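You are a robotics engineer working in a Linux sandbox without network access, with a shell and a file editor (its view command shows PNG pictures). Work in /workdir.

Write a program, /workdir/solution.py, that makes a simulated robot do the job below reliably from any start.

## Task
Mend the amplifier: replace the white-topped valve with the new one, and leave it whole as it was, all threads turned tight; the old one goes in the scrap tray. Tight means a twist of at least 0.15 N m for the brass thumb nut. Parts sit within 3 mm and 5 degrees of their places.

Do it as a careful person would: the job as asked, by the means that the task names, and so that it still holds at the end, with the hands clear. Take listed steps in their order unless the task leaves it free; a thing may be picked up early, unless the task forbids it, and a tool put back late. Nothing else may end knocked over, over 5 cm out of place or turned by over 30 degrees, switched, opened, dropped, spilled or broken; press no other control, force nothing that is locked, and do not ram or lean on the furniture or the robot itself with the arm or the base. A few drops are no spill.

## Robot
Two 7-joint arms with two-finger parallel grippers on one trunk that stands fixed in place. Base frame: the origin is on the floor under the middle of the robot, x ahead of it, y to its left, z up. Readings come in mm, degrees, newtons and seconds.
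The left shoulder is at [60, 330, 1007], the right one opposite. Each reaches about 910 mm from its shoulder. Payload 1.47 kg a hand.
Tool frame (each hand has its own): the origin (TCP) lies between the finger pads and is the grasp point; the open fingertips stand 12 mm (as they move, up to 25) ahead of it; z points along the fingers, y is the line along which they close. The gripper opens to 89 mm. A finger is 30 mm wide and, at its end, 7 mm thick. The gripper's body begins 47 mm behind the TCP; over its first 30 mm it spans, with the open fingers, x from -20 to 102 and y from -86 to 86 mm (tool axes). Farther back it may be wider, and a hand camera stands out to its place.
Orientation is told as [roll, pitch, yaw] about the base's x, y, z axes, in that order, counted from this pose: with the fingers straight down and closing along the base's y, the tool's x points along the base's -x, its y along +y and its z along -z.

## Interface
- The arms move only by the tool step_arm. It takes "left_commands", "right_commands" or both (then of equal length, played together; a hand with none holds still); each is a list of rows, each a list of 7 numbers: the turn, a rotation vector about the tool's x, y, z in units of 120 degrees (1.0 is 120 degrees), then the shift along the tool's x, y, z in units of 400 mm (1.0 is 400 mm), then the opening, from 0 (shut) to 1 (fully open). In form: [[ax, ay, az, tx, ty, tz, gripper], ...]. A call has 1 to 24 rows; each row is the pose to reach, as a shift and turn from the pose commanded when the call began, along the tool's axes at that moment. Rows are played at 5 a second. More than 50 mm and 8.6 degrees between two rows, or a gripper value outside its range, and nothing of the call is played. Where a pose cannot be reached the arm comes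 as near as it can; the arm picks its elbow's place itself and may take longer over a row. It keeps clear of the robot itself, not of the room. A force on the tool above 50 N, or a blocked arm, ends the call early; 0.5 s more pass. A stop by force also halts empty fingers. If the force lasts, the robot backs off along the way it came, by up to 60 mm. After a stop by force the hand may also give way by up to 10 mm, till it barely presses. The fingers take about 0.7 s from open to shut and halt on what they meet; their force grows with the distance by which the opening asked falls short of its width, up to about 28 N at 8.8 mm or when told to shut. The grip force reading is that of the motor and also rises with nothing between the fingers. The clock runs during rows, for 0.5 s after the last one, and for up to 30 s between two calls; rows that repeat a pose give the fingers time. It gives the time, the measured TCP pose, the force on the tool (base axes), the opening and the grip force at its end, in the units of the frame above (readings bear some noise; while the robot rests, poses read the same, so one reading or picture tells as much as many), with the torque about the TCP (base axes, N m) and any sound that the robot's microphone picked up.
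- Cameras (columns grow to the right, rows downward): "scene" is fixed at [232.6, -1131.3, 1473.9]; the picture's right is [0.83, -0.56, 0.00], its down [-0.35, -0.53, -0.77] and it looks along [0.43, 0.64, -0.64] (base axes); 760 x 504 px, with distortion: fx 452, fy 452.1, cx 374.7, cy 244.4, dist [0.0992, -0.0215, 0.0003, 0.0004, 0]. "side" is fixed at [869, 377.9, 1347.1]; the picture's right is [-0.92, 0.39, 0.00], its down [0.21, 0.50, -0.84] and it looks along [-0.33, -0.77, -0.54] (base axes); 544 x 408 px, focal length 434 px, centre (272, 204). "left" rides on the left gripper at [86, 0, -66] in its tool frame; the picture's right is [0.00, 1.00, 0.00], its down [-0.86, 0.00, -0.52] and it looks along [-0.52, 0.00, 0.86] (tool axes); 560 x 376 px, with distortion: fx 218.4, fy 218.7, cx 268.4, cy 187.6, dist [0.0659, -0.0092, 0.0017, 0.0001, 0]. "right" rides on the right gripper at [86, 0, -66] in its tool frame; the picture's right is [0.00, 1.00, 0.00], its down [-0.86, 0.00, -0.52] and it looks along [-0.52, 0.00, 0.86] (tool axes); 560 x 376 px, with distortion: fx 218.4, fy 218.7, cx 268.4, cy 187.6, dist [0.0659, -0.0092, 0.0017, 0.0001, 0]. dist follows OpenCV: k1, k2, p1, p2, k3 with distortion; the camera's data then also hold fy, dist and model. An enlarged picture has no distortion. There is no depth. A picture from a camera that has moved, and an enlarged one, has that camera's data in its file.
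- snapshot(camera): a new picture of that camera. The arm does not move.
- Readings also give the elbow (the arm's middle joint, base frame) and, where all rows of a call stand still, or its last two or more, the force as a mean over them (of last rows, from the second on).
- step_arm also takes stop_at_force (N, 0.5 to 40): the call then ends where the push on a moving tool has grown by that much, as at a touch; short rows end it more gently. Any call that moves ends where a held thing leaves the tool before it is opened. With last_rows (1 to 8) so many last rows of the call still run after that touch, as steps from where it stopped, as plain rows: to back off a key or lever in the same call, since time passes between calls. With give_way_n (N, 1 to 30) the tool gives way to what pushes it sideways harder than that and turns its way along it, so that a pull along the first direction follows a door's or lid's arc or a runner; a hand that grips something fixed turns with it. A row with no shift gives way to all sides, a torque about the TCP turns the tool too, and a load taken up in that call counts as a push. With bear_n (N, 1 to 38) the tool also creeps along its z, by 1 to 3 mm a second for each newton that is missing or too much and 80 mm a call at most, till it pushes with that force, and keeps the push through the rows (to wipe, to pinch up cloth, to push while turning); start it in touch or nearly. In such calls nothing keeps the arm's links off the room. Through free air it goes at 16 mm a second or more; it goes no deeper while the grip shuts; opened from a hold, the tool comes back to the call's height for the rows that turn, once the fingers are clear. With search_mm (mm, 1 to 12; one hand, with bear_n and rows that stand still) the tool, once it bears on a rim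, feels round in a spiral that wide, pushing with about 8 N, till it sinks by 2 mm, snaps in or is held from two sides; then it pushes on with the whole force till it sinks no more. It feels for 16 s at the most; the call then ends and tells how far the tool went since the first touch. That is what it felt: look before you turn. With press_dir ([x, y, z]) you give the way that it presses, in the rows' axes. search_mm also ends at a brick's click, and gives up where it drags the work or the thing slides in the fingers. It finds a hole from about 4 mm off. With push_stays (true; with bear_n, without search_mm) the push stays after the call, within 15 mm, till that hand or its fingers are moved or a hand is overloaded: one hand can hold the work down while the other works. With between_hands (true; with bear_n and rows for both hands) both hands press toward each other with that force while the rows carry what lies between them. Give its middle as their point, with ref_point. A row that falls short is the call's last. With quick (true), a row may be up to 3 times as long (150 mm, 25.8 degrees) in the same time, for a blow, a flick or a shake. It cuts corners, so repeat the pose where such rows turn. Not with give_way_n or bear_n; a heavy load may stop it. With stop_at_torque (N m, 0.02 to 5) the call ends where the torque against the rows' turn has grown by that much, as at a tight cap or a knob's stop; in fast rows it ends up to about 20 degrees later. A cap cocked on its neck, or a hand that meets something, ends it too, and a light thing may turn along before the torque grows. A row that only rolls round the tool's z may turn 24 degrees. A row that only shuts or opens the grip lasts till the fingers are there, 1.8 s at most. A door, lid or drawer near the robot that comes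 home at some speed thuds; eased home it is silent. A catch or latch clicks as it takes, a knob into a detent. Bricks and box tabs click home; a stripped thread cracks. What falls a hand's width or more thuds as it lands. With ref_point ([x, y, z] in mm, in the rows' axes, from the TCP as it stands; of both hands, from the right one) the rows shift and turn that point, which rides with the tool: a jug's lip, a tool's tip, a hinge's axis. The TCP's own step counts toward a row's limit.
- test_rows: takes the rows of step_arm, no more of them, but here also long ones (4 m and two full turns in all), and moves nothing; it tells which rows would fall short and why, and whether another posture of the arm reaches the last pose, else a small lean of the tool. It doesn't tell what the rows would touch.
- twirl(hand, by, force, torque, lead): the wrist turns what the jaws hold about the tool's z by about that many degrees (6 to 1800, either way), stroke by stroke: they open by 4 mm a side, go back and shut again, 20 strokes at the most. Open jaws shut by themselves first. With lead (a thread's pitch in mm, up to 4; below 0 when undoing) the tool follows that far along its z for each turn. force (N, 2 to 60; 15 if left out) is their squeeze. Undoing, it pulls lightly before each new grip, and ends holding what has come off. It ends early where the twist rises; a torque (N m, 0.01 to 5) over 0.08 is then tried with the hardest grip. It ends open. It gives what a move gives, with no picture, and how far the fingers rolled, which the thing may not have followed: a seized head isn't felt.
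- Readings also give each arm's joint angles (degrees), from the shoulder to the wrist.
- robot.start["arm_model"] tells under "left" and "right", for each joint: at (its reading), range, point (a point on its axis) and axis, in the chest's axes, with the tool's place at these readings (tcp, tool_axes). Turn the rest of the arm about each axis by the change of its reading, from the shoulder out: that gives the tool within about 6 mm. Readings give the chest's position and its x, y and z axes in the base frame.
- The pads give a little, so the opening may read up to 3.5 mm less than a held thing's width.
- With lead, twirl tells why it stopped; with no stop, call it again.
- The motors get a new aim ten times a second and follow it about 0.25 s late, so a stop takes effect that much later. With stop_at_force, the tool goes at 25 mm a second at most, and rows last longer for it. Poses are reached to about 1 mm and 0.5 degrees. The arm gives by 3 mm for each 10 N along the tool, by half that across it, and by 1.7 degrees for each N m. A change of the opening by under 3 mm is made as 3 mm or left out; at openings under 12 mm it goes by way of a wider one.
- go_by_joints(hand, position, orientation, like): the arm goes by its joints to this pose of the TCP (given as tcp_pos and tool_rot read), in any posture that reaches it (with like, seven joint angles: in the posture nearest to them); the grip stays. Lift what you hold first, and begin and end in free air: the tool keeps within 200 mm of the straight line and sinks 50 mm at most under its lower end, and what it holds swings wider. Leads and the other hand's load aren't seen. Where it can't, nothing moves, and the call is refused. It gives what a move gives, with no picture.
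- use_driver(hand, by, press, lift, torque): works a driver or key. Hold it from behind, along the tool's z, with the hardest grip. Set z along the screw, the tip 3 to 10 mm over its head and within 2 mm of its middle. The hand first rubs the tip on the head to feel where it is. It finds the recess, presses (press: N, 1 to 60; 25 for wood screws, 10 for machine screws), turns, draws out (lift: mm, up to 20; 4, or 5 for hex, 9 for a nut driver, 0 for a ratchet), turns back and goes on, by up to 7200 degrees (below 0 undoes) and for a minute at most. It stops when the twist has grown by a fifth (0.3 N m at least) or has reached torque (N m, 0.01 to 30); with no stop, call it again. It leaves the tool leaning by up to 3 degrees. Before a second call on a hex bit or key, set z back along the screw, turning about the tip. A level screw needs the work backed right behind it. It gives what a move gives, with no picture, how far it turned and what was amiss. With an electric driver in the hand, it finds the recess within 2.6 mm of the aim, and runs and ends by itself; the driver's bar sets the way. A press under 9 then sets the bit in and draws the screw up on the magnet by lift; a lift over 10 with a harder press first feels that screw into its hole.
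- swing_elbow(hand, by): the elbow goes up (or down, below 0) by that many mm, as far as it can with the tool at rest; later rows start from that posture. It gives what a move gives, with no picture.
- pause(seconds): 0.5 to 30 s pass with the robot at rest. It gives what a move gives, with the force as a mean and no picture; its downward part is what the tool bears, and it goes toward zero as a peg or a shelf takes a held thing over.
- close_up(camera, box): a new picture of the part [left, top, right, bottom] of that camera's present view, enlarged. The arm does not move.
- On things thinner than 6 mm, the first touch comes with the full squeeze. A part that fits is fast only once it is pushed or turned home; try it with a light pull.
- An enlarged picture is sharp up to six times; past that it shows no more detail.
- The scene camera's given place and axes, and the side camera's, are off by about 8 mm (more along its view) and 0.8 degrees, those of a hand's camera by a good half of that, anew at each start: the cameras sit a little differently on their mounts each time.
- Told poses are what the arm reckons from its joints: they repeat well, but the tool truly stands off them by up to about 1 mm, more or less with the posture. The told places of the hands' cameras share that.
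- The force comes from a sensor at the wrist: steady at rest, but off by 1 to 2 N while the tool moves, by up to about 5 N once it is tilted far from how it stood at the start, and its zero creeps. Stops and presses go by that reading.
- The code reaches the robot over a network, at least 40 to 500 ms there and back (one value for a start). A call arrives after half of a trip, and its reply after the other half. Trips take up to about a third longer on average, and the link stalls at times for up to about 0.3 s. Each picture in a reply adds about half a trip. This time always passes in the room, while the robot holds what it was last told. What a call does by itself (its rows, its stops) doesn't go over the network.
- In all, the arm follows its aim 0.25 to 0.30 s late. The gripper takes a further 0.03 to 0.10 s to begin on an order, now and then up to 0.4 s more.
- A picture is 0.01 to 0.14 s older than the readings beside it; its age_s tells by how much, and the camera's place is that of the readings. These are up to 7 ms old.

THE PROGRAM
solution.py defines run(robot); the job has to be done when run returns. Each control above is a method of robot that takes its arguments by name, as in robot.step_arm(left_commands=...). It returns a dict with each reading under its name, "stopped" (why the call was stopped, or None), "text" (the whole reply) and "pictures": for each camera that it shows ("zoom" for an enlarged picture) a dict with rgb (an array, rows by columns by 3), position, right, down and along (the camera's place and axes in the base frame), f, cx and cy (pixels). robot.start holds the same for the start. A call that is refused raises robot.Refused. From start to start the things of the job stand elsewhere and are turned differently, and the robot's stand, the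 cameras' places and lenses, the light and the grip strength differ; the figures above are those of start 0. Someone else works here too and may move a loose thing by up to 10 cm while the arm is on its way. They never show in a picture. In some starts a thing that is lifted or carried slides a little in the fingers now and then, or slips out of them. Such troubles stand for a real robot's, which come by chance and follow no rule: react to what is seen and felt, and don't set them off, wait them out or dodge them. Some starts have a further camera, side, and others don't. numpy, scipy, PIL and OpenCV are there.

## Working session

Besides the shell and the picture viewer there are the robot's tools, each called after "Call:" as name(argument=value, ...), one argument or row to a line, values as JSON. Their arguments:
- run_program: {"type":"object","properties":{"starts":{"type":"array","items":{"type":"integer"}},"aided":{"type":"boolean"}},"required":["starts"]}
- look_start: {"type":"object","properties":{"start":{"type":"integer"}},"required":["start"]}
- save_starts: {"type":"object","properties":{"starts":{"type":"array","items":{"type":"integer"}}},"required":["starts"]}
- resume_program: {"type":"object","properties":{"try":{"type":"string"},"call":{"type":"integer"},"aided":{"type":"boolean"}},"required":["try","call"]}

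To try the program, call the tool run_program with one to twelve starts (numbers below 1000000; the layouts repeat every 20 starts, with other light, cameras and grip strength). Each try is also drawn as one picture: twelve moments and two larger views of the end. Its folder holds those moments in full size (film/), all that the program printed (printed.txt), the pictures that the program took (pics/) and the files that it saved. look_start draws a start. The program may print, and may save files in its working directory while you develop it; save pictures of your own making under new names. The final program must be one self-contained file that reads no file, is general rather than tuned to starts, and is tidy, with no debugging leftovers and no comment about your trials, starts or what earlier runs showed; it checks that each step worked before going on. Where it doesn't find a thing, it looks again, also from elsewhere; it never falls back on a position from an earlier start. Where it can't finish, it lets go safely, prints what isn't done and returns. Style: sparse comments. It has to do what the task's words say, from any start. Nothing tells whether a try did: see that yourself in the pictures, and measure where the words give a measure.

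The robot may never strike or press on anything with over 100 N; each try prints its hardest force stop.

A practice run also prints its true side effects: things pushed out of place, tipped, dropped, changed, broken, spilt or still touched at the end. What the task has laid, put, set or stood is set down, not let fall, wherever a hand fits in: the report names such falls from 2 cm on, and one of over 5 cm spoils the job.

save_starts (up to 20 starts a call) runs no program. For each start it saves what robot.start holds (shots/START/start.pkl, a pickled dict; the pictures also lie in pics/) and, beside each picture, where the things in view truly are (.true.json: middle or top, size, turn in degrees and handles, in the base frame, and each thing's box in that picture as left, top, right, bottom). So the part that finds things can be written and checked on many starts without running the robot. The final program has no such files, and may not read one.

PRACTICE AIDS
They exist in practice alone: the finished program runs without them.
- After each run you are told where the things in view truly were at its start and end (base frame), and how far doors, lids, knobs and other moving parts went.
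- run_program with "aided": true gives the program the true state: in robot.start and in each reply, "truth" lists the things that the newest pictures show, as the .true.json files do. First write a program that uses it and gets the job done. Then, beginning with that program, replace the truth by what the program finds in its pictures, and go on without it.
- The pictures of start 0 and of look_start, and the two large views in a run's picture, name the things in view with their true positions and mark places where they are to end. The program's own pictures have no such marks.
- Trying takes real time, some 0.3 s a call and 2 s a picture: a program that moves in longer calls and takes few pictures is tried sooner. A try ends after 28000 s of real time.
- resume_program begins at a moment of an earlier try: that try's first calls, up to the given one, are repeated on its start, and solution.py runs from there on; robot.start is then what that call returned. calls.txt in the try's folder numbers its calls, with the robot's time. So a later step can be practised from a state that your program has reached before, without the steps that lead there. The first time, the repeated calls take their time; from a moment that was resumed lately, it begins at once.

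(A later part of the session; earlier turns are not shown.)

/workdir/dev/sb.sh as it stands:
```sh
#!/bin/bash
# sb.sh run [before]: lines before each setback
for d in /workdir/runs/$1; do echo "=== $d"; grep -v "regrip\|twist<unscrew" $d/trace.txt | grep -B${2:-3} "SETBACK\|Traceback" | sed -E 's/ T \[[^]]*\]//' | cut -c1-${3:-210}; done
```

Call:
run_program(
  starts=[40,41,50,51,52,53,54,55,56,57,58,59],
  aided=true,
)

```text
start 40: the program ran to its end; ended at 758 s after 335 calls; force stops 0; side effects: none; picture: runs/023_start40/film.png
truly, at the start (base frame, mm): valve power amplifier middle [706.0, -375.0, 821.0], turned -99.0 degrees; retaining bar middle [666.0, -369.0, 884.0], turned -99.0 degrees; valve middle [672.0, -334.0, 840.0], turned -99.0 degrees; valve middle [517.0, -827.0, 755.0], turned -2.0 degrees; brass thumb nut middle [679.0, -288.0, 897.0], turned -99.0 degrees; brass thumb nut middle [654.0, -451.0, 897.0], turned -99.0 degrees; white-topped valve middle [661.0, -405.0, 840.0], turned -99.0 degrees; poweramp scrap top [627.0, -109.0, 744.0], turned -113.0 degrees
truly, at the end (base frame, mm): valve power amplifier middle [706.0, -375.0, 821.0], turned -99.0 degrees; retaining bar middle [667.0, -369.0, 884.0], turned -99.0 degrees; valve middle [672.0, -334.0, 840.0], turned -99.0 degrees; valve middle [660.0, -405.0, 840.0], turned -99.0 degrees; brass thumb nut middle [679.0, -288.0, 897.0], turned 80.0 degrees; brass thumb nut middle [654.0, -450.0, 897.0], turned 0.0 degrees; white-topped valve middle [627.0, -121.0, 759.0], turned -145.0 degrees; poweramp scrap top [627.0, -109.0, 744.0], turned -113.0 degrees
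truly, parts that move: power amplifier level knob turns from 0 (shut) to 270 (open) degrees: 100 at the start, 100 to 100 on the way, 100 at the end; power amplifier presence knob turns from 0 (shut) to 270 (open) degrees: 100 at the start, 100 to 100 on the way, 100 at the end
done, calls 335

start 41: the program ran to its end; ended at 653 s after 323 calls; force stops 0; side effects: none; picture: runs/023_start41/film.png
truly, at the start (base frame, mm): valve power amplifier middle [405.0, -480.0, 821.0], turned -141.0 degrees; retaining bar middle [380.0, -448.0, 884.0], turned -141.0 degrees; valve middle [408.0, -426.0, 840.0], turned -141.0 degrees; valve middle [191.0, -714.0, 755.0], turned -137.0 degrees; brass thumb nut middle [444.0, -397.0, 897.0], turned -141.0 degrees; brass thumb nut middle [316.0, -500.0, 897.0], turned -141.0 degrees; white-topped valve middle [352.0, -471.0, 840.0], turned -141.0 degrees; poweramp scrap top [659.0, -165.0, 744.0], turned -133.0 degrees; valve holder middle [250.0, -646.0, 752.0], turned -135.0 degrees; green mini plug middle [256.0, -867.0, 754.0], turned -135.0 degrees; green mini plug middle [231.0, -892.0, 754.0], turned -135.0 degrees; yellow mini plug middle [206.0, -916.0, 754.0], turned -135.0 degrees; power amplifier presence knob middle [256.0, -482.0, 771.0], turned to 100.0 degrees (shut 0.0, open 270.0); yellow mini plug middle [181.0, -942.0, 754.0], turned -135.0 degrees
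truly, at the end (base frame, mm): valve power amplifier middle [405.0, -479.0, 821.0], turned -141.0 degrees; retaining bar middle [380.0, -448.0, 884.0], turned -141.0 degrees; valve middle [408.0, -426.0, 840.0], turned -141.0 degrees; valve middle [352.0, -471.0, 840.0], turned -142.0 degrees; brass thumb nut middle [443.0, -397.0, 897.0], turned 1.0 degrees; brass thumb nut middle [316.0, -500.0, 897.0], turned -12.0 degrees; white-topped valve middle [668.0, -173.0, 759.0], turned 21.0 degrees; poweramp scrap top [659.0, -165.0, 744.0], turned -133.0 degrees; power amplifier level knob middle [291.0, -453.0, 771.0], turned to 100.0 degrees (shut 0.0, open 270.0); power amplifier presence knob middle [256.0, -482.0, 771.0], turned to 100.0 degrees (shut 0.0, open 270.0)
truly, parts that move: power amplifier presence knob turns from 0 (shut) to 270 (open) degrees: 100 at the start, 100 to 100 on the way, 100 at the end; power amplifier level knob turns from 0 (shut) to 270 (open) degrees: 100 at the start, 100 to 100 on the way, 100 at the end
done, calls 323

start 50: the program ran to its end; ended at 743 s after 358 calls; force stops 0; side effects: none; picture: runs/023_start50/film.png
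truly, at the start (base frame, mm): valve power amplifier middle [732.0, -383.0, 821.0], turned -75.0 degrees; retaining bar middle [694.0, -394.0, 884.0], turned -75.0 degrees; valve middle [684.0, -359.0, 840.0], turned -75.0 degrees; valve middle [647.0, -677.0, 761.0], turned 128.0 degrees; brass thumb nut middle [672.0, -315.0, 897.0], turned -75.0 degrees; brass thumb nut middle [715.0, -473.0, 897.0], turned -75.0 degrees; white-topped valve middle [703.0, -428.0, 840.0], turned -75.0 degrees; poweramp scrap top [647.0, 64.0, 744.0], turned -81.0 degrees; scrap tray middle [647.0, 64.0, 755.0], turned -81.0 degrees
truly, at the end (base frame, mm): valve power amplifier middle [732.0, -383.0, 821.0], turned -75.0 degrees; retaining bar middle [694.0, -393.0, 884.0], turned -75.0 degrees; valve middle [684.0, -359.0, 840.0], turned -75.0 degrees; valve middle [703.0, -428.0, 840.0], turned -75.0 degrees; brass thumb nut middle [672.0, -315.0, 897.0], turned 57.0 degrees; brass thumb nut middle [715.0, -473.0, 897.0], turned -153.0 degrees; white-topped valve middle [653.0, 60.0, 759.0], turned 60.0 degrees; poweramp scrap top [647.0, 64.0, 744.0], turned -81.0 degrees
truly, parts that move: power amplifier level knob turns from 0 (shut) to 270 (open) degrees: 100 at the start, 100 to 100 on the way, 100 at the end; power amplifier presence knob turns from 0 (shut) to 270 (open) degrees: 100 at the start, 100 to 100 on the way, 100 at the end
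done, calls 358

start 51: the program ran to its end; ended at 960 s after 456 calls; force stops 0; side effects: none; picture: runs/023_start51/film.png
truly, at the start (base frame, mm): valve power amplifier middle [678.0, 70.0, 821.0], turned -48.0 degrees; retaining bar middle [648.0, 43.0, 884.0], turned -48.0 degrees; valve middle [624.0, 70.0, 840.0], turned -48.0 degrees; valve middle [531.0, -219.0, 755.0], turned 7.0 degrees; brass thumb nut middle [594.0, 105.0, 897.0], turned -48.0 degrees; brass thumb nut middle [703.0, -18.0, 897.0], turned -48.0 degrees; white-topped valve middle [672.0, 16.0, 840.0], turned -48.0 degrees; poweramp scrap top [643.0, 463.0, 744.0], turned -61.0 degrees
truly, at the end (base frame, mm): valve power amplifier middle [678.0, 70.0, 821.0], turned -49.0 degrees; retaining bar middle [649.0, 43.0, 884.0], turned -48.0 degrees; valve middle [624.0, 70.0, 840.0], turned -49.0 degrees; valve middle [672.0, 16.0, 840.0], turned -48.0 degrees; brass thumb nut middle [594.0, 105.0, 897.0], turned 140.0 degrees; brass thumb nut middle [702.0, -18.0, 897.0], turned -76.0 degrees; white-topped valve middle [643.0, 472.0, 759.0], turned -25.0 degrees; poweramp scrap top [643.0, 463.0, 744.0], turned -61.0 degrees
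truly, parts that move: power amplifier level knob turns from 0 (shut) to 270 (open) degrees: 100 at the start, 100 to 100 on the way, 100 at the end; power amplifier presence knob turns from 0 (shut) to 270 (open) degrees: 100 at the start, 100 to 100 on the way, 100 at the end
done, calls 456

start 52: the program ran to its end; ended at 869 s after 463 calls; force stops 0; side effects: none; picture: runs/023_start52/film.png
truly, at the start (base frame, mm): valve power amplifier middle [705.0, 186.0, 821.0], turned -66.0 degrees; retaining bar middle [668.0, 169.0, 884.0], turned -66.0 degrees; valve middle [653.0, 202.0, 840.0], turned -66.0 degrees; valve middle [554.0, -137.0, 755.0], turned -6.0 degrees; brass thumb nut middle [635.0, 244.0, 897.0], turned -66.0 degrees; brass thumb nut middle [702.0, 94.0, 897.0], turned -66.0 degrees; white-topped valve middle [683.0, 136.0, 840.0], turned -66.0 degrees; poweramp scrap top [657.0, 496.0, 744.0], turned -123.0 degrees; power amplifier presence knob middle [669.0, 41.0, 771.0], turned to 100.0 degrees (shut 0.0, open 270.0); power amplifier level knob middle [650.0, 82.0, 771.0], turned to 100.0 degrees (shut 0.0, open 270.0); valve holder middle [682.0, -151.0, 752.0], turned -65.0 degrees
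truly, at the end (base frame, mm): valve power amplifier middle [705.0, 186.0, 821.0], turned -66.0 degrees; retaining bar middle [668.0, 170.0, 884.0], turned -66.0 degrees; valve middle [653.0, 202.0, 840.0], turned -66.0 degrees; valve middle [683.0, 136.0, 840.0], turned -66.0 degrees; brass thumb nut middle [634.0, 244.0, 897.0], turned 4.0 degrees; brass thumb nut middle [702.0, 94.0, 897.0], turned -178.0 degrees; white-topped valve middle [664.0, 488.0, 759.0], turned 19.0 degrees; poweramp scrap top [657.0, 496.0, 744.0], turned -123.0 degrees
truly, parts that move: power amplifier presence knob turns from 0 (shut) to 270 (open) degrees: 100 at the start, 100 to 100 on the way, 100 at the end; power amplifier level knob turns from 0 (shut) to 270 (open) degrees: 100 at the start, 100 to 100 on the way, 100 at the end
Setback: the new valve did not snap into its socket
Setback: the second nut was not carried safely
done, calls 463

start 53: the program ran to its end; ended at 736 s after 379 calls; force stops 0; side effects: none; picture: runs/023_start53/film.png
truly, at the start (base frame, mm): valve power amplifier middle [702.0, -179.0, 821.0], turned -90.0 degrees; retaining bar middle [662.0, -179.0, 884.0], turned -90.0 degrees; valve middle [661.0, -143.0, 840.0], turned -90.0 degrees; valve middle [792.0, -463.0, 755.0], turned 130.0 degrees; brass thumb nut middle [661.0, -97.0, 897.0], turned -90.0 degrees; brass thumb nut middle [662.0, -261.0, 897.0], turned -90.0 degrees; white-topped valve middle [662.0, -215.0, 840.0], turned -90.0 degrees; poweramp scrap top [700.0, 252.0, 744.0], turned -93.0 degrees; power amplifier level knob middle [610.0, -251.0, 771.0], turned to 100.0 degrees (shut 0.0, open 270.0); power amplifier presence knob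 middle [610.0, -296.0, 771.0], turned to 100.0 degrees (shut 0.0, open 270.0)
truly, at the end (base frame, mm): valve power amplifier middle [702.0, -179.0, 821.0], turned -90.0 degrees; retaining bar middle [662.0, -180.0, 884.0], turned -90.0 degrees; valve middle [661.0, -143.0, 840.0], turned -90.0 degrees; valve middle [661.0, -215.0, 840.0], turned -90.0 degrees; brass thumb nut middle [661.0, -97.0, 897.0], turned 59.0 degrees; brass thumb nut middle [662.0, -261.0, 897.0], turned 106.0 degrees; white-topped valve middle [700.0, 255.0, 759.0], turned 108.0 degrees; poweramp scrap top [700.0, 252.0, 744.0], turned -93.0 degrees
truly, parts that move: power amplifier level knob turns from 0 (shut) to 270 (open) degrees: 100 at the start, 100 to 100 on the way, 100 at the end; power amplifier presence knob turns from 0 (shut) to 270 (open) degrees: 100 at the start, 100 to 100 on the way, 100 at the end
done, calls 379

start 54: the program ran to its end; ended at 767 s after 353 calls; force stops 0; side effects: none; picture: runs/023_start54/film.png
truly, at the start (base frame, mm): valve power amplifier middle [664.0, 334.0, 821.0], turned -44.0 degrees; retaining bar middle [637.0, 305.0, 884.0], turned -44.0 degrees; valve middle [611.0, 330.0, 840.0], turned -44.0 degrees; valve middle [690.0, 33.0, 755.0], turned 41.0 degrees; brass thumb nut middle [578.0, 362.0, 897.0], turned -44.0 degrees; brass thumb nut middle [696.0, 248.0, 897.0], turned -44.0 degrees; white-topped valve middle [663.0, 280.0, 840.0], turned -44.0 degrees; poweramp scrap top [292.0, 564.0, 744.0], turned -41.0 degrees; scrap tray middle [292.0, 564.0, 755.0], turned -41.0 degrees
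truly, at the end (base frame, mm): valve power amplifier middle [664.0, 334.0, 821.0], turned -44.0 degrees; retaining bar middle [637.0, 305.0, 884.0], turned -44.0 degrees; valve middle [611.0, 330.0, 840.0], turned -44.0 degrees; valve middle [663.0, 280.0, 841.0], turned -45.0 degrees; brass thumb nut middle [577.0, 362.0, 897.0], turned 117.0 degrees; brass thumb nut middle [696.0, 248.0, 897.0], turned 112.0 degrees; white-topped valve middle [285.0, 557.0, 759.0], turned -49.0 degrees; poweramp scrap top [292.0, 564.0, 744.0], turned -41.0 degrees; scrap tray middle [292.0, 564.0, 755.0], turned -41.0 degrees
truly, parts that move: power amplifier level knob turns from 0 (shut) to 270 (open) degrees: 100 at the start, 100 to 100 on the way, 100 at the end; power amplifier presence knob turns from 0 (shut) to 270 (open) degrees: 100 at the start, 100 to 100 on the way, 100 at the end
done, calls 353

start 55: the program ran to its end; ended at 698 s after 337 calls; force stops 0; side effects: none; picture: runs/023_start55/film.png
truly, at the start (base frame, mm): valve power amplifier middle [693.0, -189.0, 821.0], turned -58.0 degrees; retaining bar middle [659.0, -210.0, 884.0], turned -58.0 degrees; valve middle [640.0, -179.0, 840.0], turned -58.0 degrees; valve middle [644.0, -405.0, 755.0], turned -93.0 degrees; brass thumb nut middle [616.0, -140.0, 897.0], turned -58.0 degrees; brass thumb nut middle [702.0, -280.0, 897.0], turned -58.0 degrees; white-topped valve middle [677.0, -240.0, 840.0], turned -58.0 degrees; poweramp scrap top [654.0, 204.0, 744.0], turned -118.0 degrees
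truly, at the end (base frame, mm): valve power amplifier middle [693.0, -189.0, 821.0], turned -58.0 degrees; retaining bar middle [658.0, -211.0, 884.0], turned -58.0 degrees; valve middle [640.0, -179.0, 840.0], turned -58.0 degrees; valve middle [677.0, -240.0, 840.0], turned -59.0 degrees; brass thumb nut middle [616.0, -140.0, 897.0], turned 114.0 degrees; brass thumb nut middle [701.0, -280.0, 897.0], turned 105.0 degrees; white-topped valve middle [662.0, 210.0, 759.0], turned -81.0 degrees; poweramp scrap top [654.0, 204.0, 744.0], turned -118.0 degrees
truly, parts that move: power amplifier level knob turns from 0 (shut) to 270 (open) degrees: 100 at the start, 100 to 100 on the way, 100 at the end; power amplifier presence knob turns from 0 (shut) to 270 (open) degrees: 100 at the start, 100 to 100 on the way, 100 at the end
done, calls 337

start 56: the program ran to its end; ended at 663 s after 304 calls; force stops 0; side effects: none; picture: runs/023_start56/film.png
truly, at the start (base frame, mm): valve power amplifier middle [648.0, 203.0, 821.0], turned -106.0 degrees; retaining bar middle [609.0, 214.0, 884.0], turned -106.0 degrees; valve middle [620.0, 249.0, 840.0], turned -106.0 degrees; valve middle [534.0, -185.0, 755.0], turned -23.0 degrees; brass thumb nut middle [633.0, 293.0, 897.0], turned -106.0 degrees; brass thumb nut middle [586.0, 136.0, 897.0], turned -106.0 degrees; white-topped valve middle [599.0, 180.0, 840.0], turned -106.0 degrees; poweramp scrap top [658.0, 469.0, 744.0], turned -67.0 degrees; power amplifier presence knob middle [526.0, 117.0, 771.0], turned to 100.0 degrees (shut 0.0, open 270.0); power amplifier level knob middle [539.0, 160.0, 771.0], turned to 100.0 degrees (shut 0.0, open 270.0); valve holder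 middle [638.0, -219.0, 752.0], turned -103.0 degrees
truly, at the end (base frame, mm): valve power amplifier middle [648.0, 203.0, 821.0], turned -106.0 degrees; retaining bar middle [655.0, 12.0, 746.0], turned 166.0 degrees; valve middle [620.0, 249.0, 840.0], turned -106.0 degrees; valve middle [599.0, 179.0, 840.0], turned -106.0 degrees; brass thumb nut middle [539.0, -81.0, 746.0], turned -179.0 degrees; brass thumb nut middle [601.0, -99.0, 746.0], turned 9.0 degrees; white-topped valve middle [666.0, 476.0, 759.0], turned 118.0 degrees; poweramp scrap top [658.0, 469.0, 744.0], turned -67.0 degrees; valve holder middle [638.0, -219.0, 752.0], turned -103.0 degrees; green mini plug middle [794.0, -332.0, 754.0], turned -90.0 degrees; amplifier leaflet middle [944.0, 134.0, 873.0], turned -74.0 degrees; green mini plug middle [794.0, -368.0, 754.0], turned -90.0 degrees
truly, parts that move: power amplifier presence knob turns from 0 (shut) to 270 (open) degrees: 100 at the start, 100 to 100 on the way, 100 at the end; power amplifier level knob turns from 0 (shut) to 270 (open) degrees: 100 at the start, 100 to 100 on the way, 100 at the end
Setback: the valve holder was not found
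Setback: the fingers met something beside the bar
Setback: no hand can bring the bar where it belongs
Setback: no hand can bring the bar where it belongs
Setback: no hand can bring the bar where it belongs
Setback: no hand can bring the bar where it belongs
Not done: put the bar back

start 57: the program ran to its end; ended at 1070 s after 424 calls; force stops 0; side effects: none; picture: runs/023_start57/film.png
truly, at the start (base frame, mm): valve power amplifier middle [679.0, 51.0, 821.0], turned -54.0 degrees; retaining bar middle [646.0, 27.0, 884.0], turned -54.0 degrees; valve middle [625.0, 57.0, 840.0], turned -54.0 degrees; valve middle [533.0, -357.0, 755.0], turned 50.0 degrees; brass thumb nut middle [599.0, 94.0, 897.0], turned -54.0 degrees; brass thumb nut middle [694.0, -39.0, 897.0], turned -54.0 degrees; white-topped valve middle [667.0, -2.0, 840.0], turned -54.0 degrees; poweramp scrap top [658.0, 396.0, 744.0], turned -87.0 degrees; power amplifier level knob middle [646.0, -62.0, 771.0], turned to 100.0 degrees (shut 0.0, open 270.0); power amplifier presence knob middle [672.0, -98.0, 771.0], turned to 100.0 degrees (shut 0.0, open 270.0); valve holder middle [610.0, -257.0, 752.0], turned -80.0 degrees
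truly, at the end (base frame, mm): valve power amplifier middle [679.0, 51.0, 821.0], turned -54.0 degrees; retaining bar middle [647.0, 27.0, 884.0], turned -54.0 degrees; valve middle [625.0, 57.0, 840.0], turned -54.0 degrees; valve middle [667.0, -2.0, 840.0], turned -54.0 degrees; brass thumb nut middle [599.0, 94.0, 897.0], turned 137.0 degrees; brass thumb nut middle [694.0, -39.0, 897.0], turned -58.0 degrees; white-topped valve middle [668.0, 408.0, 759.0], turned -116.0 degrees; poweramp scrap top [658.0, 396.0, 744.0], turned -87.0 degrees
truly, parts that move: power amplifier level knob turns from 0 (shut) to 270 (open) degrees: 100 at the start, 100 to 100 on the way, 100 at the end; power amplifier presence knob turns from 0 (shut) to 270 (open) degrees: 100 at the start, 100 to 100 on the way, 100 at the end
done, calls 424

start 58: the program ran to its end; ended at 880 s after 407 calls; force stops 0; side effects: none; picture: runs/023_start58/film.png
truly, at the start (base frame, mm): valve power amplifier middle [666.0, -101.0, 821.0], turned -76.0 degrees; retaining bar middle [628.0, -111.0, 884.0], turned -76.0 degrees; valve middle [619.0, -76.0, 840.0], turned -76.0 degrees; valve middle [744.0, -479.0, 755.0], turned 158.0 degrees; brass thumb nut middle [607.0, -32.0, 897.0], turned -76.0 degrees; brass thumb nut middle [648.0, -191.0, 897.0], turned -76.0 degrees; white-topped valve middle [637.0, -146.0, 840.0], turned -76.0 degrees; poweramp scrap top [596.0, 220.0, 744.0], turned -104.0 degrees; scrap tray middle [596.0, 220.0, 755.0], turned -104.0 degrees
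truly, at the end (base frame, mm): valve power amplifier middle [666.0, -101.0, 821.0], turned -76.0 degrees; retaining bar middle [629.0, -112.0, 884.0], turned -76.0 degrees; valve middle [619.0, -76.0, 840.0], turned -76.0 degrees; valve middle [637.0, -146.0, 840.0], turned -76.0 degrees; brass thumb nut middle [607.0, -32.0, 897.0], turned 82.0 degrees; brass thumb nut middle [648.0, -191.0, 897.0], turned -18.0 degrees; white-topped valve middle [601.0, 215.0, 759.0], turned -95.0 degrees; poweramp scrap top [596.0, 220.0, 744.0], turned -104.0 degrees
truly, parts that move: power amplifier level knob turns from 0 (shut) to 270 (open) degrees: 100 at the start, 100 to 100 on the way, 100 at the end; power amplifier presence knob turns from 0 (shut) to 270 (open) degrees: 100 at the start, 100 to 100 on the way, 100 at the end
Setback: the right hand did not get where it was sent
done, calls 407

start 59: the program ran to its end; ended at 858 s after 384 calls; force stops 0; side effects: none; picture: runs/023_start59/film.png
truly, at the start (base frame, mm): valve power amplifier middle [688.0, -93.0, 821.0], turned -80.0 degrees; retaining bar middle [649.0, -100.0, 884.0], turned -80.0 degrees; valve middle [643.0, -65.0, 840.0], turned -80.0 degrees; valve middle [728.0, -374.0, 755.0], turned -178.0 degrees; brass thumb nut middle [635.0, -19.0, 897.0], turned -80.0 degrees; brass thumb nut middle [663.0, -181.0, 897.0], turned -80.0 degrees; white-topped valve middle [655.0, -135.0, 840.0], turned -80.0 degrees; poweramp scrap top [655.0, 300.0, 744.0], turned -101.0 degrees
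truly, at the end (base frame, mm): valve power amplifier middle [688.0, -93.0, 821.0], turned -80.0 degrees; retaining bar middle [648.0, -101.0, 884.0], turned -80.0 degrees; valve middle [643.0, -65.0, 840.0], turned -80.0 degrees; valve middle [655.0, -135.0, 840.0], turned -77.0 degrees; brass thumb nut middle [635.0, -19.0, 897.0], turned 177.0 degrees; brass thumb nut middle [663.0, -181.0, 897.0], turned 87.0 degrees; white-topped valve middle [647.0, 285.0, 759.0], turned 49.0 degrees; poweramp scrap top [655.0, 300.0, 744.0], turned -101.0 degrees
truly, parts that move: power amplifier level knob turns from 0 (shut) to 270 (open) degrees: 100 at the start, 100 to 100 on the way, 100 at the end; power amplifier presence knob turns from 0 (shut) to 270 (open) degrees: 100 at the start, 100 to 100 on the way, 100 at the end
Setback: the right hand did not get where it was sent
done, calls 384
```

```bash
cd /workdir; dev/sb.sh '023_start56' 7 200 | head -50; dev/sb.sh '023_start5[89]' 4 220
```

```text
=== /workdir/runs/023_start56
# fit valve holder reach 3 sup 0.10 moved [-0.7 -2.1  0. ] err [24.9 20.8  0. ] yaw 86.1/-103.0 tilt 0.0/0 0.1s
76 156 step_ r glide<arch<travel<<genexpr><face<glances [660.8 -204.3 814.3] [1.9 21.4 -115.5] F [0.1 0.3 0.2] o 88.8  
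# fit valve holder reach 3 sup 0.14 moved [-0.5  0.4  0. ] err [12.9 13.5  0. ] yaw 103.0/-103.0 tilt 0.0/0 0.1s
78 162 go_by r travel<<genexpr><face<glances<recognise<sear [903.0 -490.7 816.2] [-14.7 47.7 150.0] F [0.3 -0.2 0.6] o 88.8  
# fit valve holder reach 3 sup 0.28 moved [ 0. -0.  0.]  0.1s
80 165 step_ r glide<arch<travel<<genexpr><face<glances [904.2 -484.2 816.7] [14.5 47.5 -171.3] F [0.6 -0.2 0.7] o 88.8  
# fit valve holder reach 3 sup 0.27 moved [-0.  0.  0.]  0.1s
# SETBACK the valve holder was not found
--
# route bar 5.2 ('left', 'lean 10', array([-0.,  3., 16.]), 'goal', array([610., 214., 890.]), 'tilt 0') 0.1s
283 598 step_ l glide<travel<take<pick<fetch [528.4 109.1 932.0] [41.3 60.8 -135.0] F [-1.4 -0.2 -1.5] o 43.6  
284 602 go_by l travel<take<pick<fetch<refit_bar [690.7 -37.9 812.5] [0.1 10.0 165.1] F [-0.6 -0.4 -0.5] o 43.6  
285 603 step_ l set_jaws<take<pick<fetch<refit_bar [690.8 -37.9 812.5] [0.1 10.0 165.0] F [-0.7 -0.6 -0.5] o 58.3  
# fit bar reach 7 sup 0.84 moved [-0.6 -0.1  0. ] err [-0.7 -0.6  0. ] yaw 165.1/165.0 tilt 0.0/0 0.4s
287 605 step_ l glide<take<pick<fetch<refit_bar [691.1 -38.1 807.4] [0.1 10.0 165.0] F [-0.8 -0.2 -0.4] o 58.3  
288 608 step_ l glide<take<pick<fetch<refit_bar [697.3 -40.2 775.2] [0.0 9.9 165.0] F [-0.9 -0.5 1.2] o 58.3 {'_force': 6} stopped in row 2 (left hand): force
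# SETBACK the fingers met something beside the bar
--
295 625 go_by r travel<park<use<observer<glances<recognise [315.1 -466.0 1157.1] [0.0 0.0 152.1] F [0.2 0.3 0.3] o 43.6  
296 628 go_by l travel<<genexpr><face<glances<recognise<sear [617.6 -14.3 876.5] [-0.3 31.2 -159.0] F [-1.5 -0.7 0.3] o 70.3  
297 629 step_ l glide<travel<<genexpr><face<glances<recognis [616.9 -13.7 840.5] [-0.3 31.1 -159.1] F [-1.5 -0.9 0.2] o 70.3  
# fit bar reach 3 sup 0.82 moved [0. 0. 0.] err [-0.4 -0.7  0. ] yaw 166.0/166.0 tilt 0.0/0 0.2s
# route bar inf None 0.0s
# route bar inf None 0.0s
# route bar inf None 0.0s
# SETBACK no hand can bring the bar where it belongs
299 639 step_ l set_jaws<recover [617.2 -14.0 841.2] [-0.3 31.1 -159.0] F [-1.5 -1.1 0.6] o 82.3  
300 641 step_ l glide<recover [602.7 -19.9 867.9] [-0.1 31.2 -159.0] F [-1.6 -0.7 0.3] o 82.3 {'_force': 25} 
# route bar inf None 0.0s
# route bar inf None 0.0s
# route bar inf None 0.0s
# SETBACK no hand can bring the bar where it belongs
301 650 step_ l set_jaws<recover [602.8 -19.7 867.8] [-0.1 31.2 -159.0] F [-1.6 -0.7 0.3] o 88.3  
302 652 step_ l glide<recover [588.9 -25.2 892.7] [-0.1 31.1 -159.0] F [-1.5 -0.9 0.3] o 88.3 {'_force': 25} 
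# route bar inf None 0.0s
# route bar inf None 0.0s
# route bar inf None 0.0s
# SETBACK no hand can bring the bar where it belongs
303 661 step_ l set_jaws<recover [589.0 -25.2 892.7] [-0.1 31.1 -159.0] F [-1.6 -0.9 0.3] o 88.3  
304 663 step_ l glide<recover [573.6 -30.9 918.5] [-0.1 31.1 -159.0] F [-1.6 -0.7 0.2] o 88.3 {'_force': 25} 
# route bar inf None 0.0s
# route bar inf None 0.0s
# route bar inf None 0.0s
# SETBACK no hand can bring the bar where it belongs
=== /workdir/runs/023_start58
294 595 step_ r glide<take<pick<fetch<screw_on [640.6 -599.9 766.1] [0.0 0.0 60.1] F [0.0 -0.3 -0.3] o 33.9 {'_force': 6} 
295 596 step_ r set_jaws<take<pick<fetch<screw_on [640.6 -599.9 766.1] [0.0 0.0 60.1] F [0.0 -0.1 -0.2] o 23.8  
296 599 step_ r lift<pick<fetch<screw_on [640.4 -600.0 811.5] [-0.1 0.0 60.1] F [-0.4 0.0 -0.5] o 23.8 {'_force': 22} 
297 603 go_by r travel<overlook<aim_at<screw_on [657.2 -311.1 921.0] [-0.2 0.0 -109.0] F [-0.7 -0.7 -0.9] o 0.0  heard: thud | stopped (right hand): the held thing left the tool
# SETBACK the right hand did not get where it was sent
=== /workdir/runs/023_start59
137 336 step_ r undo<unscrew [633.8 -16.1 930.8] [0.1 0.4 -6.2] F [-0.4 -0.3 -0.7] o 23.3 {'_force': 4} 
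138 337 step_ r lift<unscrew [633.4 -16.1 945.4] [0.1 0.4 -6.2] F [-0.3 -0.4 -0.9] o 23.3 {'_force': 22} 
# route second nut 4.7 ('right', 'lean 0', array([ 0.,  0., 27.]), 'goal', array([600., 120., 740.]), 'tilt 0') 0.1s
139 339 step_ r glide<travel<carry<lay [583.8 33.9 945.9] [0.0 0.1 -6.3] F [-0.6 -0.2 -0.5] o 0.0  heard: thud | stopped in row 3 (right hand): the held thing left the tool
# SETBACK the right hand did not get where it was sent
```

```bash
cd /workdir; dev/sb.sh '023_start52' 12 220; grep -v "^[a-z]* [0-9]* L[0-9]* ok" /tmp/m_shift.txt | cut -c1-260; wc -l /tmp/m_shift.txt /tmp/m_drop*
```

```text
=== /workdir/runs/023_start52
243 483 step_ l set_jaws<take<pick<fetch<insert<plug_in [677.9 -146.2 835.4] [0.2 23.2 132.5] F [0.3 0.0 0.0] o 28.5  
244 486 step_ l lift<pick<fetch<insert<plug_in [678.6 -146.0 880.2] [0.1 23.3 132.5] F [0.6 -0.1 -0.8] o 28.5 {'_force': 22} 
245 488 step_ l glide<arch<travel<overlook<aim_at<insert [643.4 141.1 920.4] [-0.1 23.9 132.3] F [0.6 0.0 -0.8] o 28.5  
# fit socket reach 7 sup 1.00 moved [-0.5 -0.2  0. ]  0.1s
247 489 step_ l glide<arch<travel<carry<aim_at [678.1 140.7 920.5] [-0.1 23.9 132.2] F [0.7 0.0 -0.7] o 28.5  
# held new valve err [-1.2  0.7 -0.1] yaw -65.9/-66.0 tilt 0.1/1
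248 491 step_ l glide<touch<press_home<insert<plug_in [678.0 140.7 899.0] [-0.1 23.9 132.2] F [0.7 -0.1 -0.6] o 28.5  
249 492 step_ l touch<press_home<insert<plug_in [678.2 140.7 899.5] [-0.1 23.9 132.2] F [0.7 -0.3 -0.5] o 28.5  
250 493 step_ l glide<touch<press_home<insert<plug_in [678.4 140.6 884.5] [-0.2 23.9 132.2] F [1.7 -0.3 -2.3] o 28.5 {'_force': 4} stopped in row 6 (left hand): force
251 495 step_ l press<press_home<insert<plug_in [678.8 140.4 881.2] [-0.2 24.1 132.2] F [-1.7 0.7 8.6] o 28.5 {'bear_n': 10} 
252 498 step_ l press<press_home<insert<plug_in [681.7 138.0 878.1] [-0.8 26.8 132.0] F [-1.1 0.2 28.9] o 28.5 {'bear_n': 30, '_way_n': 2} 
253 499 step_ l press<press_home<insert<plug_in [678.5 140.4 878.6] [-0.5 25.6 132.2] F [4.6 -0.5 2.7] o 28.5 {'bear_n': 1} 
# SETBACK the new valve did not snap into its socket
--
# ===== tighten the second nut
# wrench left lean 0 360.0 656.0 0.3s
# route second nut 4.4 ('left', 'lean 0', array([ 0., -0., 26.]), 'goal', array([635., 245., 896.]), 'tilt 0') 0.0s
343 635 step_ l glide<travel<take<pick<fetch [663.0 179.0 985.8] [-0.3 9.9 114.1] F [0.4 -0.6 -0.7] o 58.5  
344 639 go_by l travel<take<pick<fetch<screw_on [641.6 381.2 921.6] [0.2 -0.2 -90.0] F [0.3 -0.5 -0.5] o 58.5  
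345 640 step_ l glide<travel<take<pick<fetch<screw_on [642.0 380.9 811.0] [0.2 -0.2 -90.1] F [0.2 -0.3 -0.6] o 58.5  
346 642 step_ l set_jaws<take<pick<fetch<screw_on [641.6 380.8 811.8] [0.2 -0.2 -90.1] F [0.2 -0.4 -0.7] o 34.6  
# fit second nut reach 7 sup 0.86 moved [-0.1  0.3  0. ] err [ 0.3 -0.7  0.5] yaw -180.0/86.0 tilt 0.0/0 0.1s
348 643 step_ l glide<take<pick<fetch<screw_on [641.7 381.8 806.3] [0.1 -0.2 -90.1] F [0.3 -0.7 -0.4] o 34.6  
349 645 step_ l glide<take<pick<fetch<screw_on [641.6 381.7 767.0] [0.2 -0.2 -90.1] F [0.2 -0.2 -0.5] o 34.6 {'_force': 6} 
350 646 step_ l set_jaws<take<pick<fetch<screw_on [641.6 381.7 767.2] [0.2 -0.2 -90.1] F [-0.1 -0.6 0.0] o 23.9  
351 649 step_ l lift<pick<fetch<screw_on [641.7 381.4 810.8] [0.2 -0.1 -90.1] F [0.3 -0.4 -0.4] o 0.0 {'_force': 22} stopped in row 4 (left hand): the held thing left the tool
# SETBACK the second nut was not carried safely
shift 110 L10 FAILED stand the new valve in its holder 27 146s   {'no hand can bring the new valve where it belongs': 5}
shift 125 L5 FAILED stand the new valve in its holder 28 128s  {'no hand can bring the new valve where it belongs': 5}
shift 129 L9 FAILED put the old valve in the scrap tray 179 48s nR90 nR45 fR0 sR0 bR0  {'no hand can bring the old valve where it belongs': 5}
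shift 133 L13 FAILED stand the new valve in its holder 34 156s  {'no hand can bring the new valve where it belongs': 5}
  40 /tmp/m_shift.txt
   2 /tmp/m_drop_1.txt
   0 /tmp/m_drop_2.txt
  42 total
```

```bash
cd /workdir; ls; ls src dev; wc -l src/*; cat /tmp/m_drop.txt | cut -c1-200 | head -50; ls runs 2>/dev/null | tail -20
```

```text
__pycache__
dev
pics
runs
shots
solution.py
src
start0
dev:
a.png
b.png
bare.pkl
base.py
build.sh
cal.pkl
cal0.pkl
ed.py
kin0.py
lay2.pkl
layout.py
layouts.pkl
lib.py
logs.py
m2.sh
m_left_0.png
m_left_1.png
m_right_0.png
m_right_1.png
m_scene_0.png
m_scene_1.png
main.py
mk_bare.py
mk_fits.py
mk_lay.py
mock.py
mock2.py
mont.py
opt.py
opt_x.py
rec.py
restore.py
sb.sh
sheet.py
summ.py
t_cal.py
t_cal2.py
t_cal3.py
t_col.py
t_geo.py
t_geo0.py
t_geo2.py
t_geo3.py
t_get.py
t_held.py
t_ik.py
t_inhand.py
t_moved.py
t_path.py
t_q.py
t_rows.py
t_seek.py
t_show.py
t_spots.py
t_sup.py
t_v.py
x_collect.py
x_drop.py
x_ins.py
x_slip.py

src:
10_geometry.py
20_arm.py
30_view.py
32_edges.py
40_things.py
50_hand.py
60_workshop.py
70_repair.py
90_main.py
  121 src/10_geometry.py
  108 src/20_arm.py
  141 src/30_view.py
  151 src/32_edges.py
  381 src/40_things.py
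  256 src/50_hand.py
  381 src/60_workshop.py
  338 src/70_repair.py
    9 src/90_main.py
 1886 total
022_start32
022_start33
022_start34
022_start35
022_start36
022_start37
022_start38
022_start39
023_start40
023_start41
023_start50
023_start51
023_start52
023_start53
023_start54
023_start55
023_start56
023_start57
023_start58
023_start59cat: /tmp/m_drop.txt: No such file or directory
```

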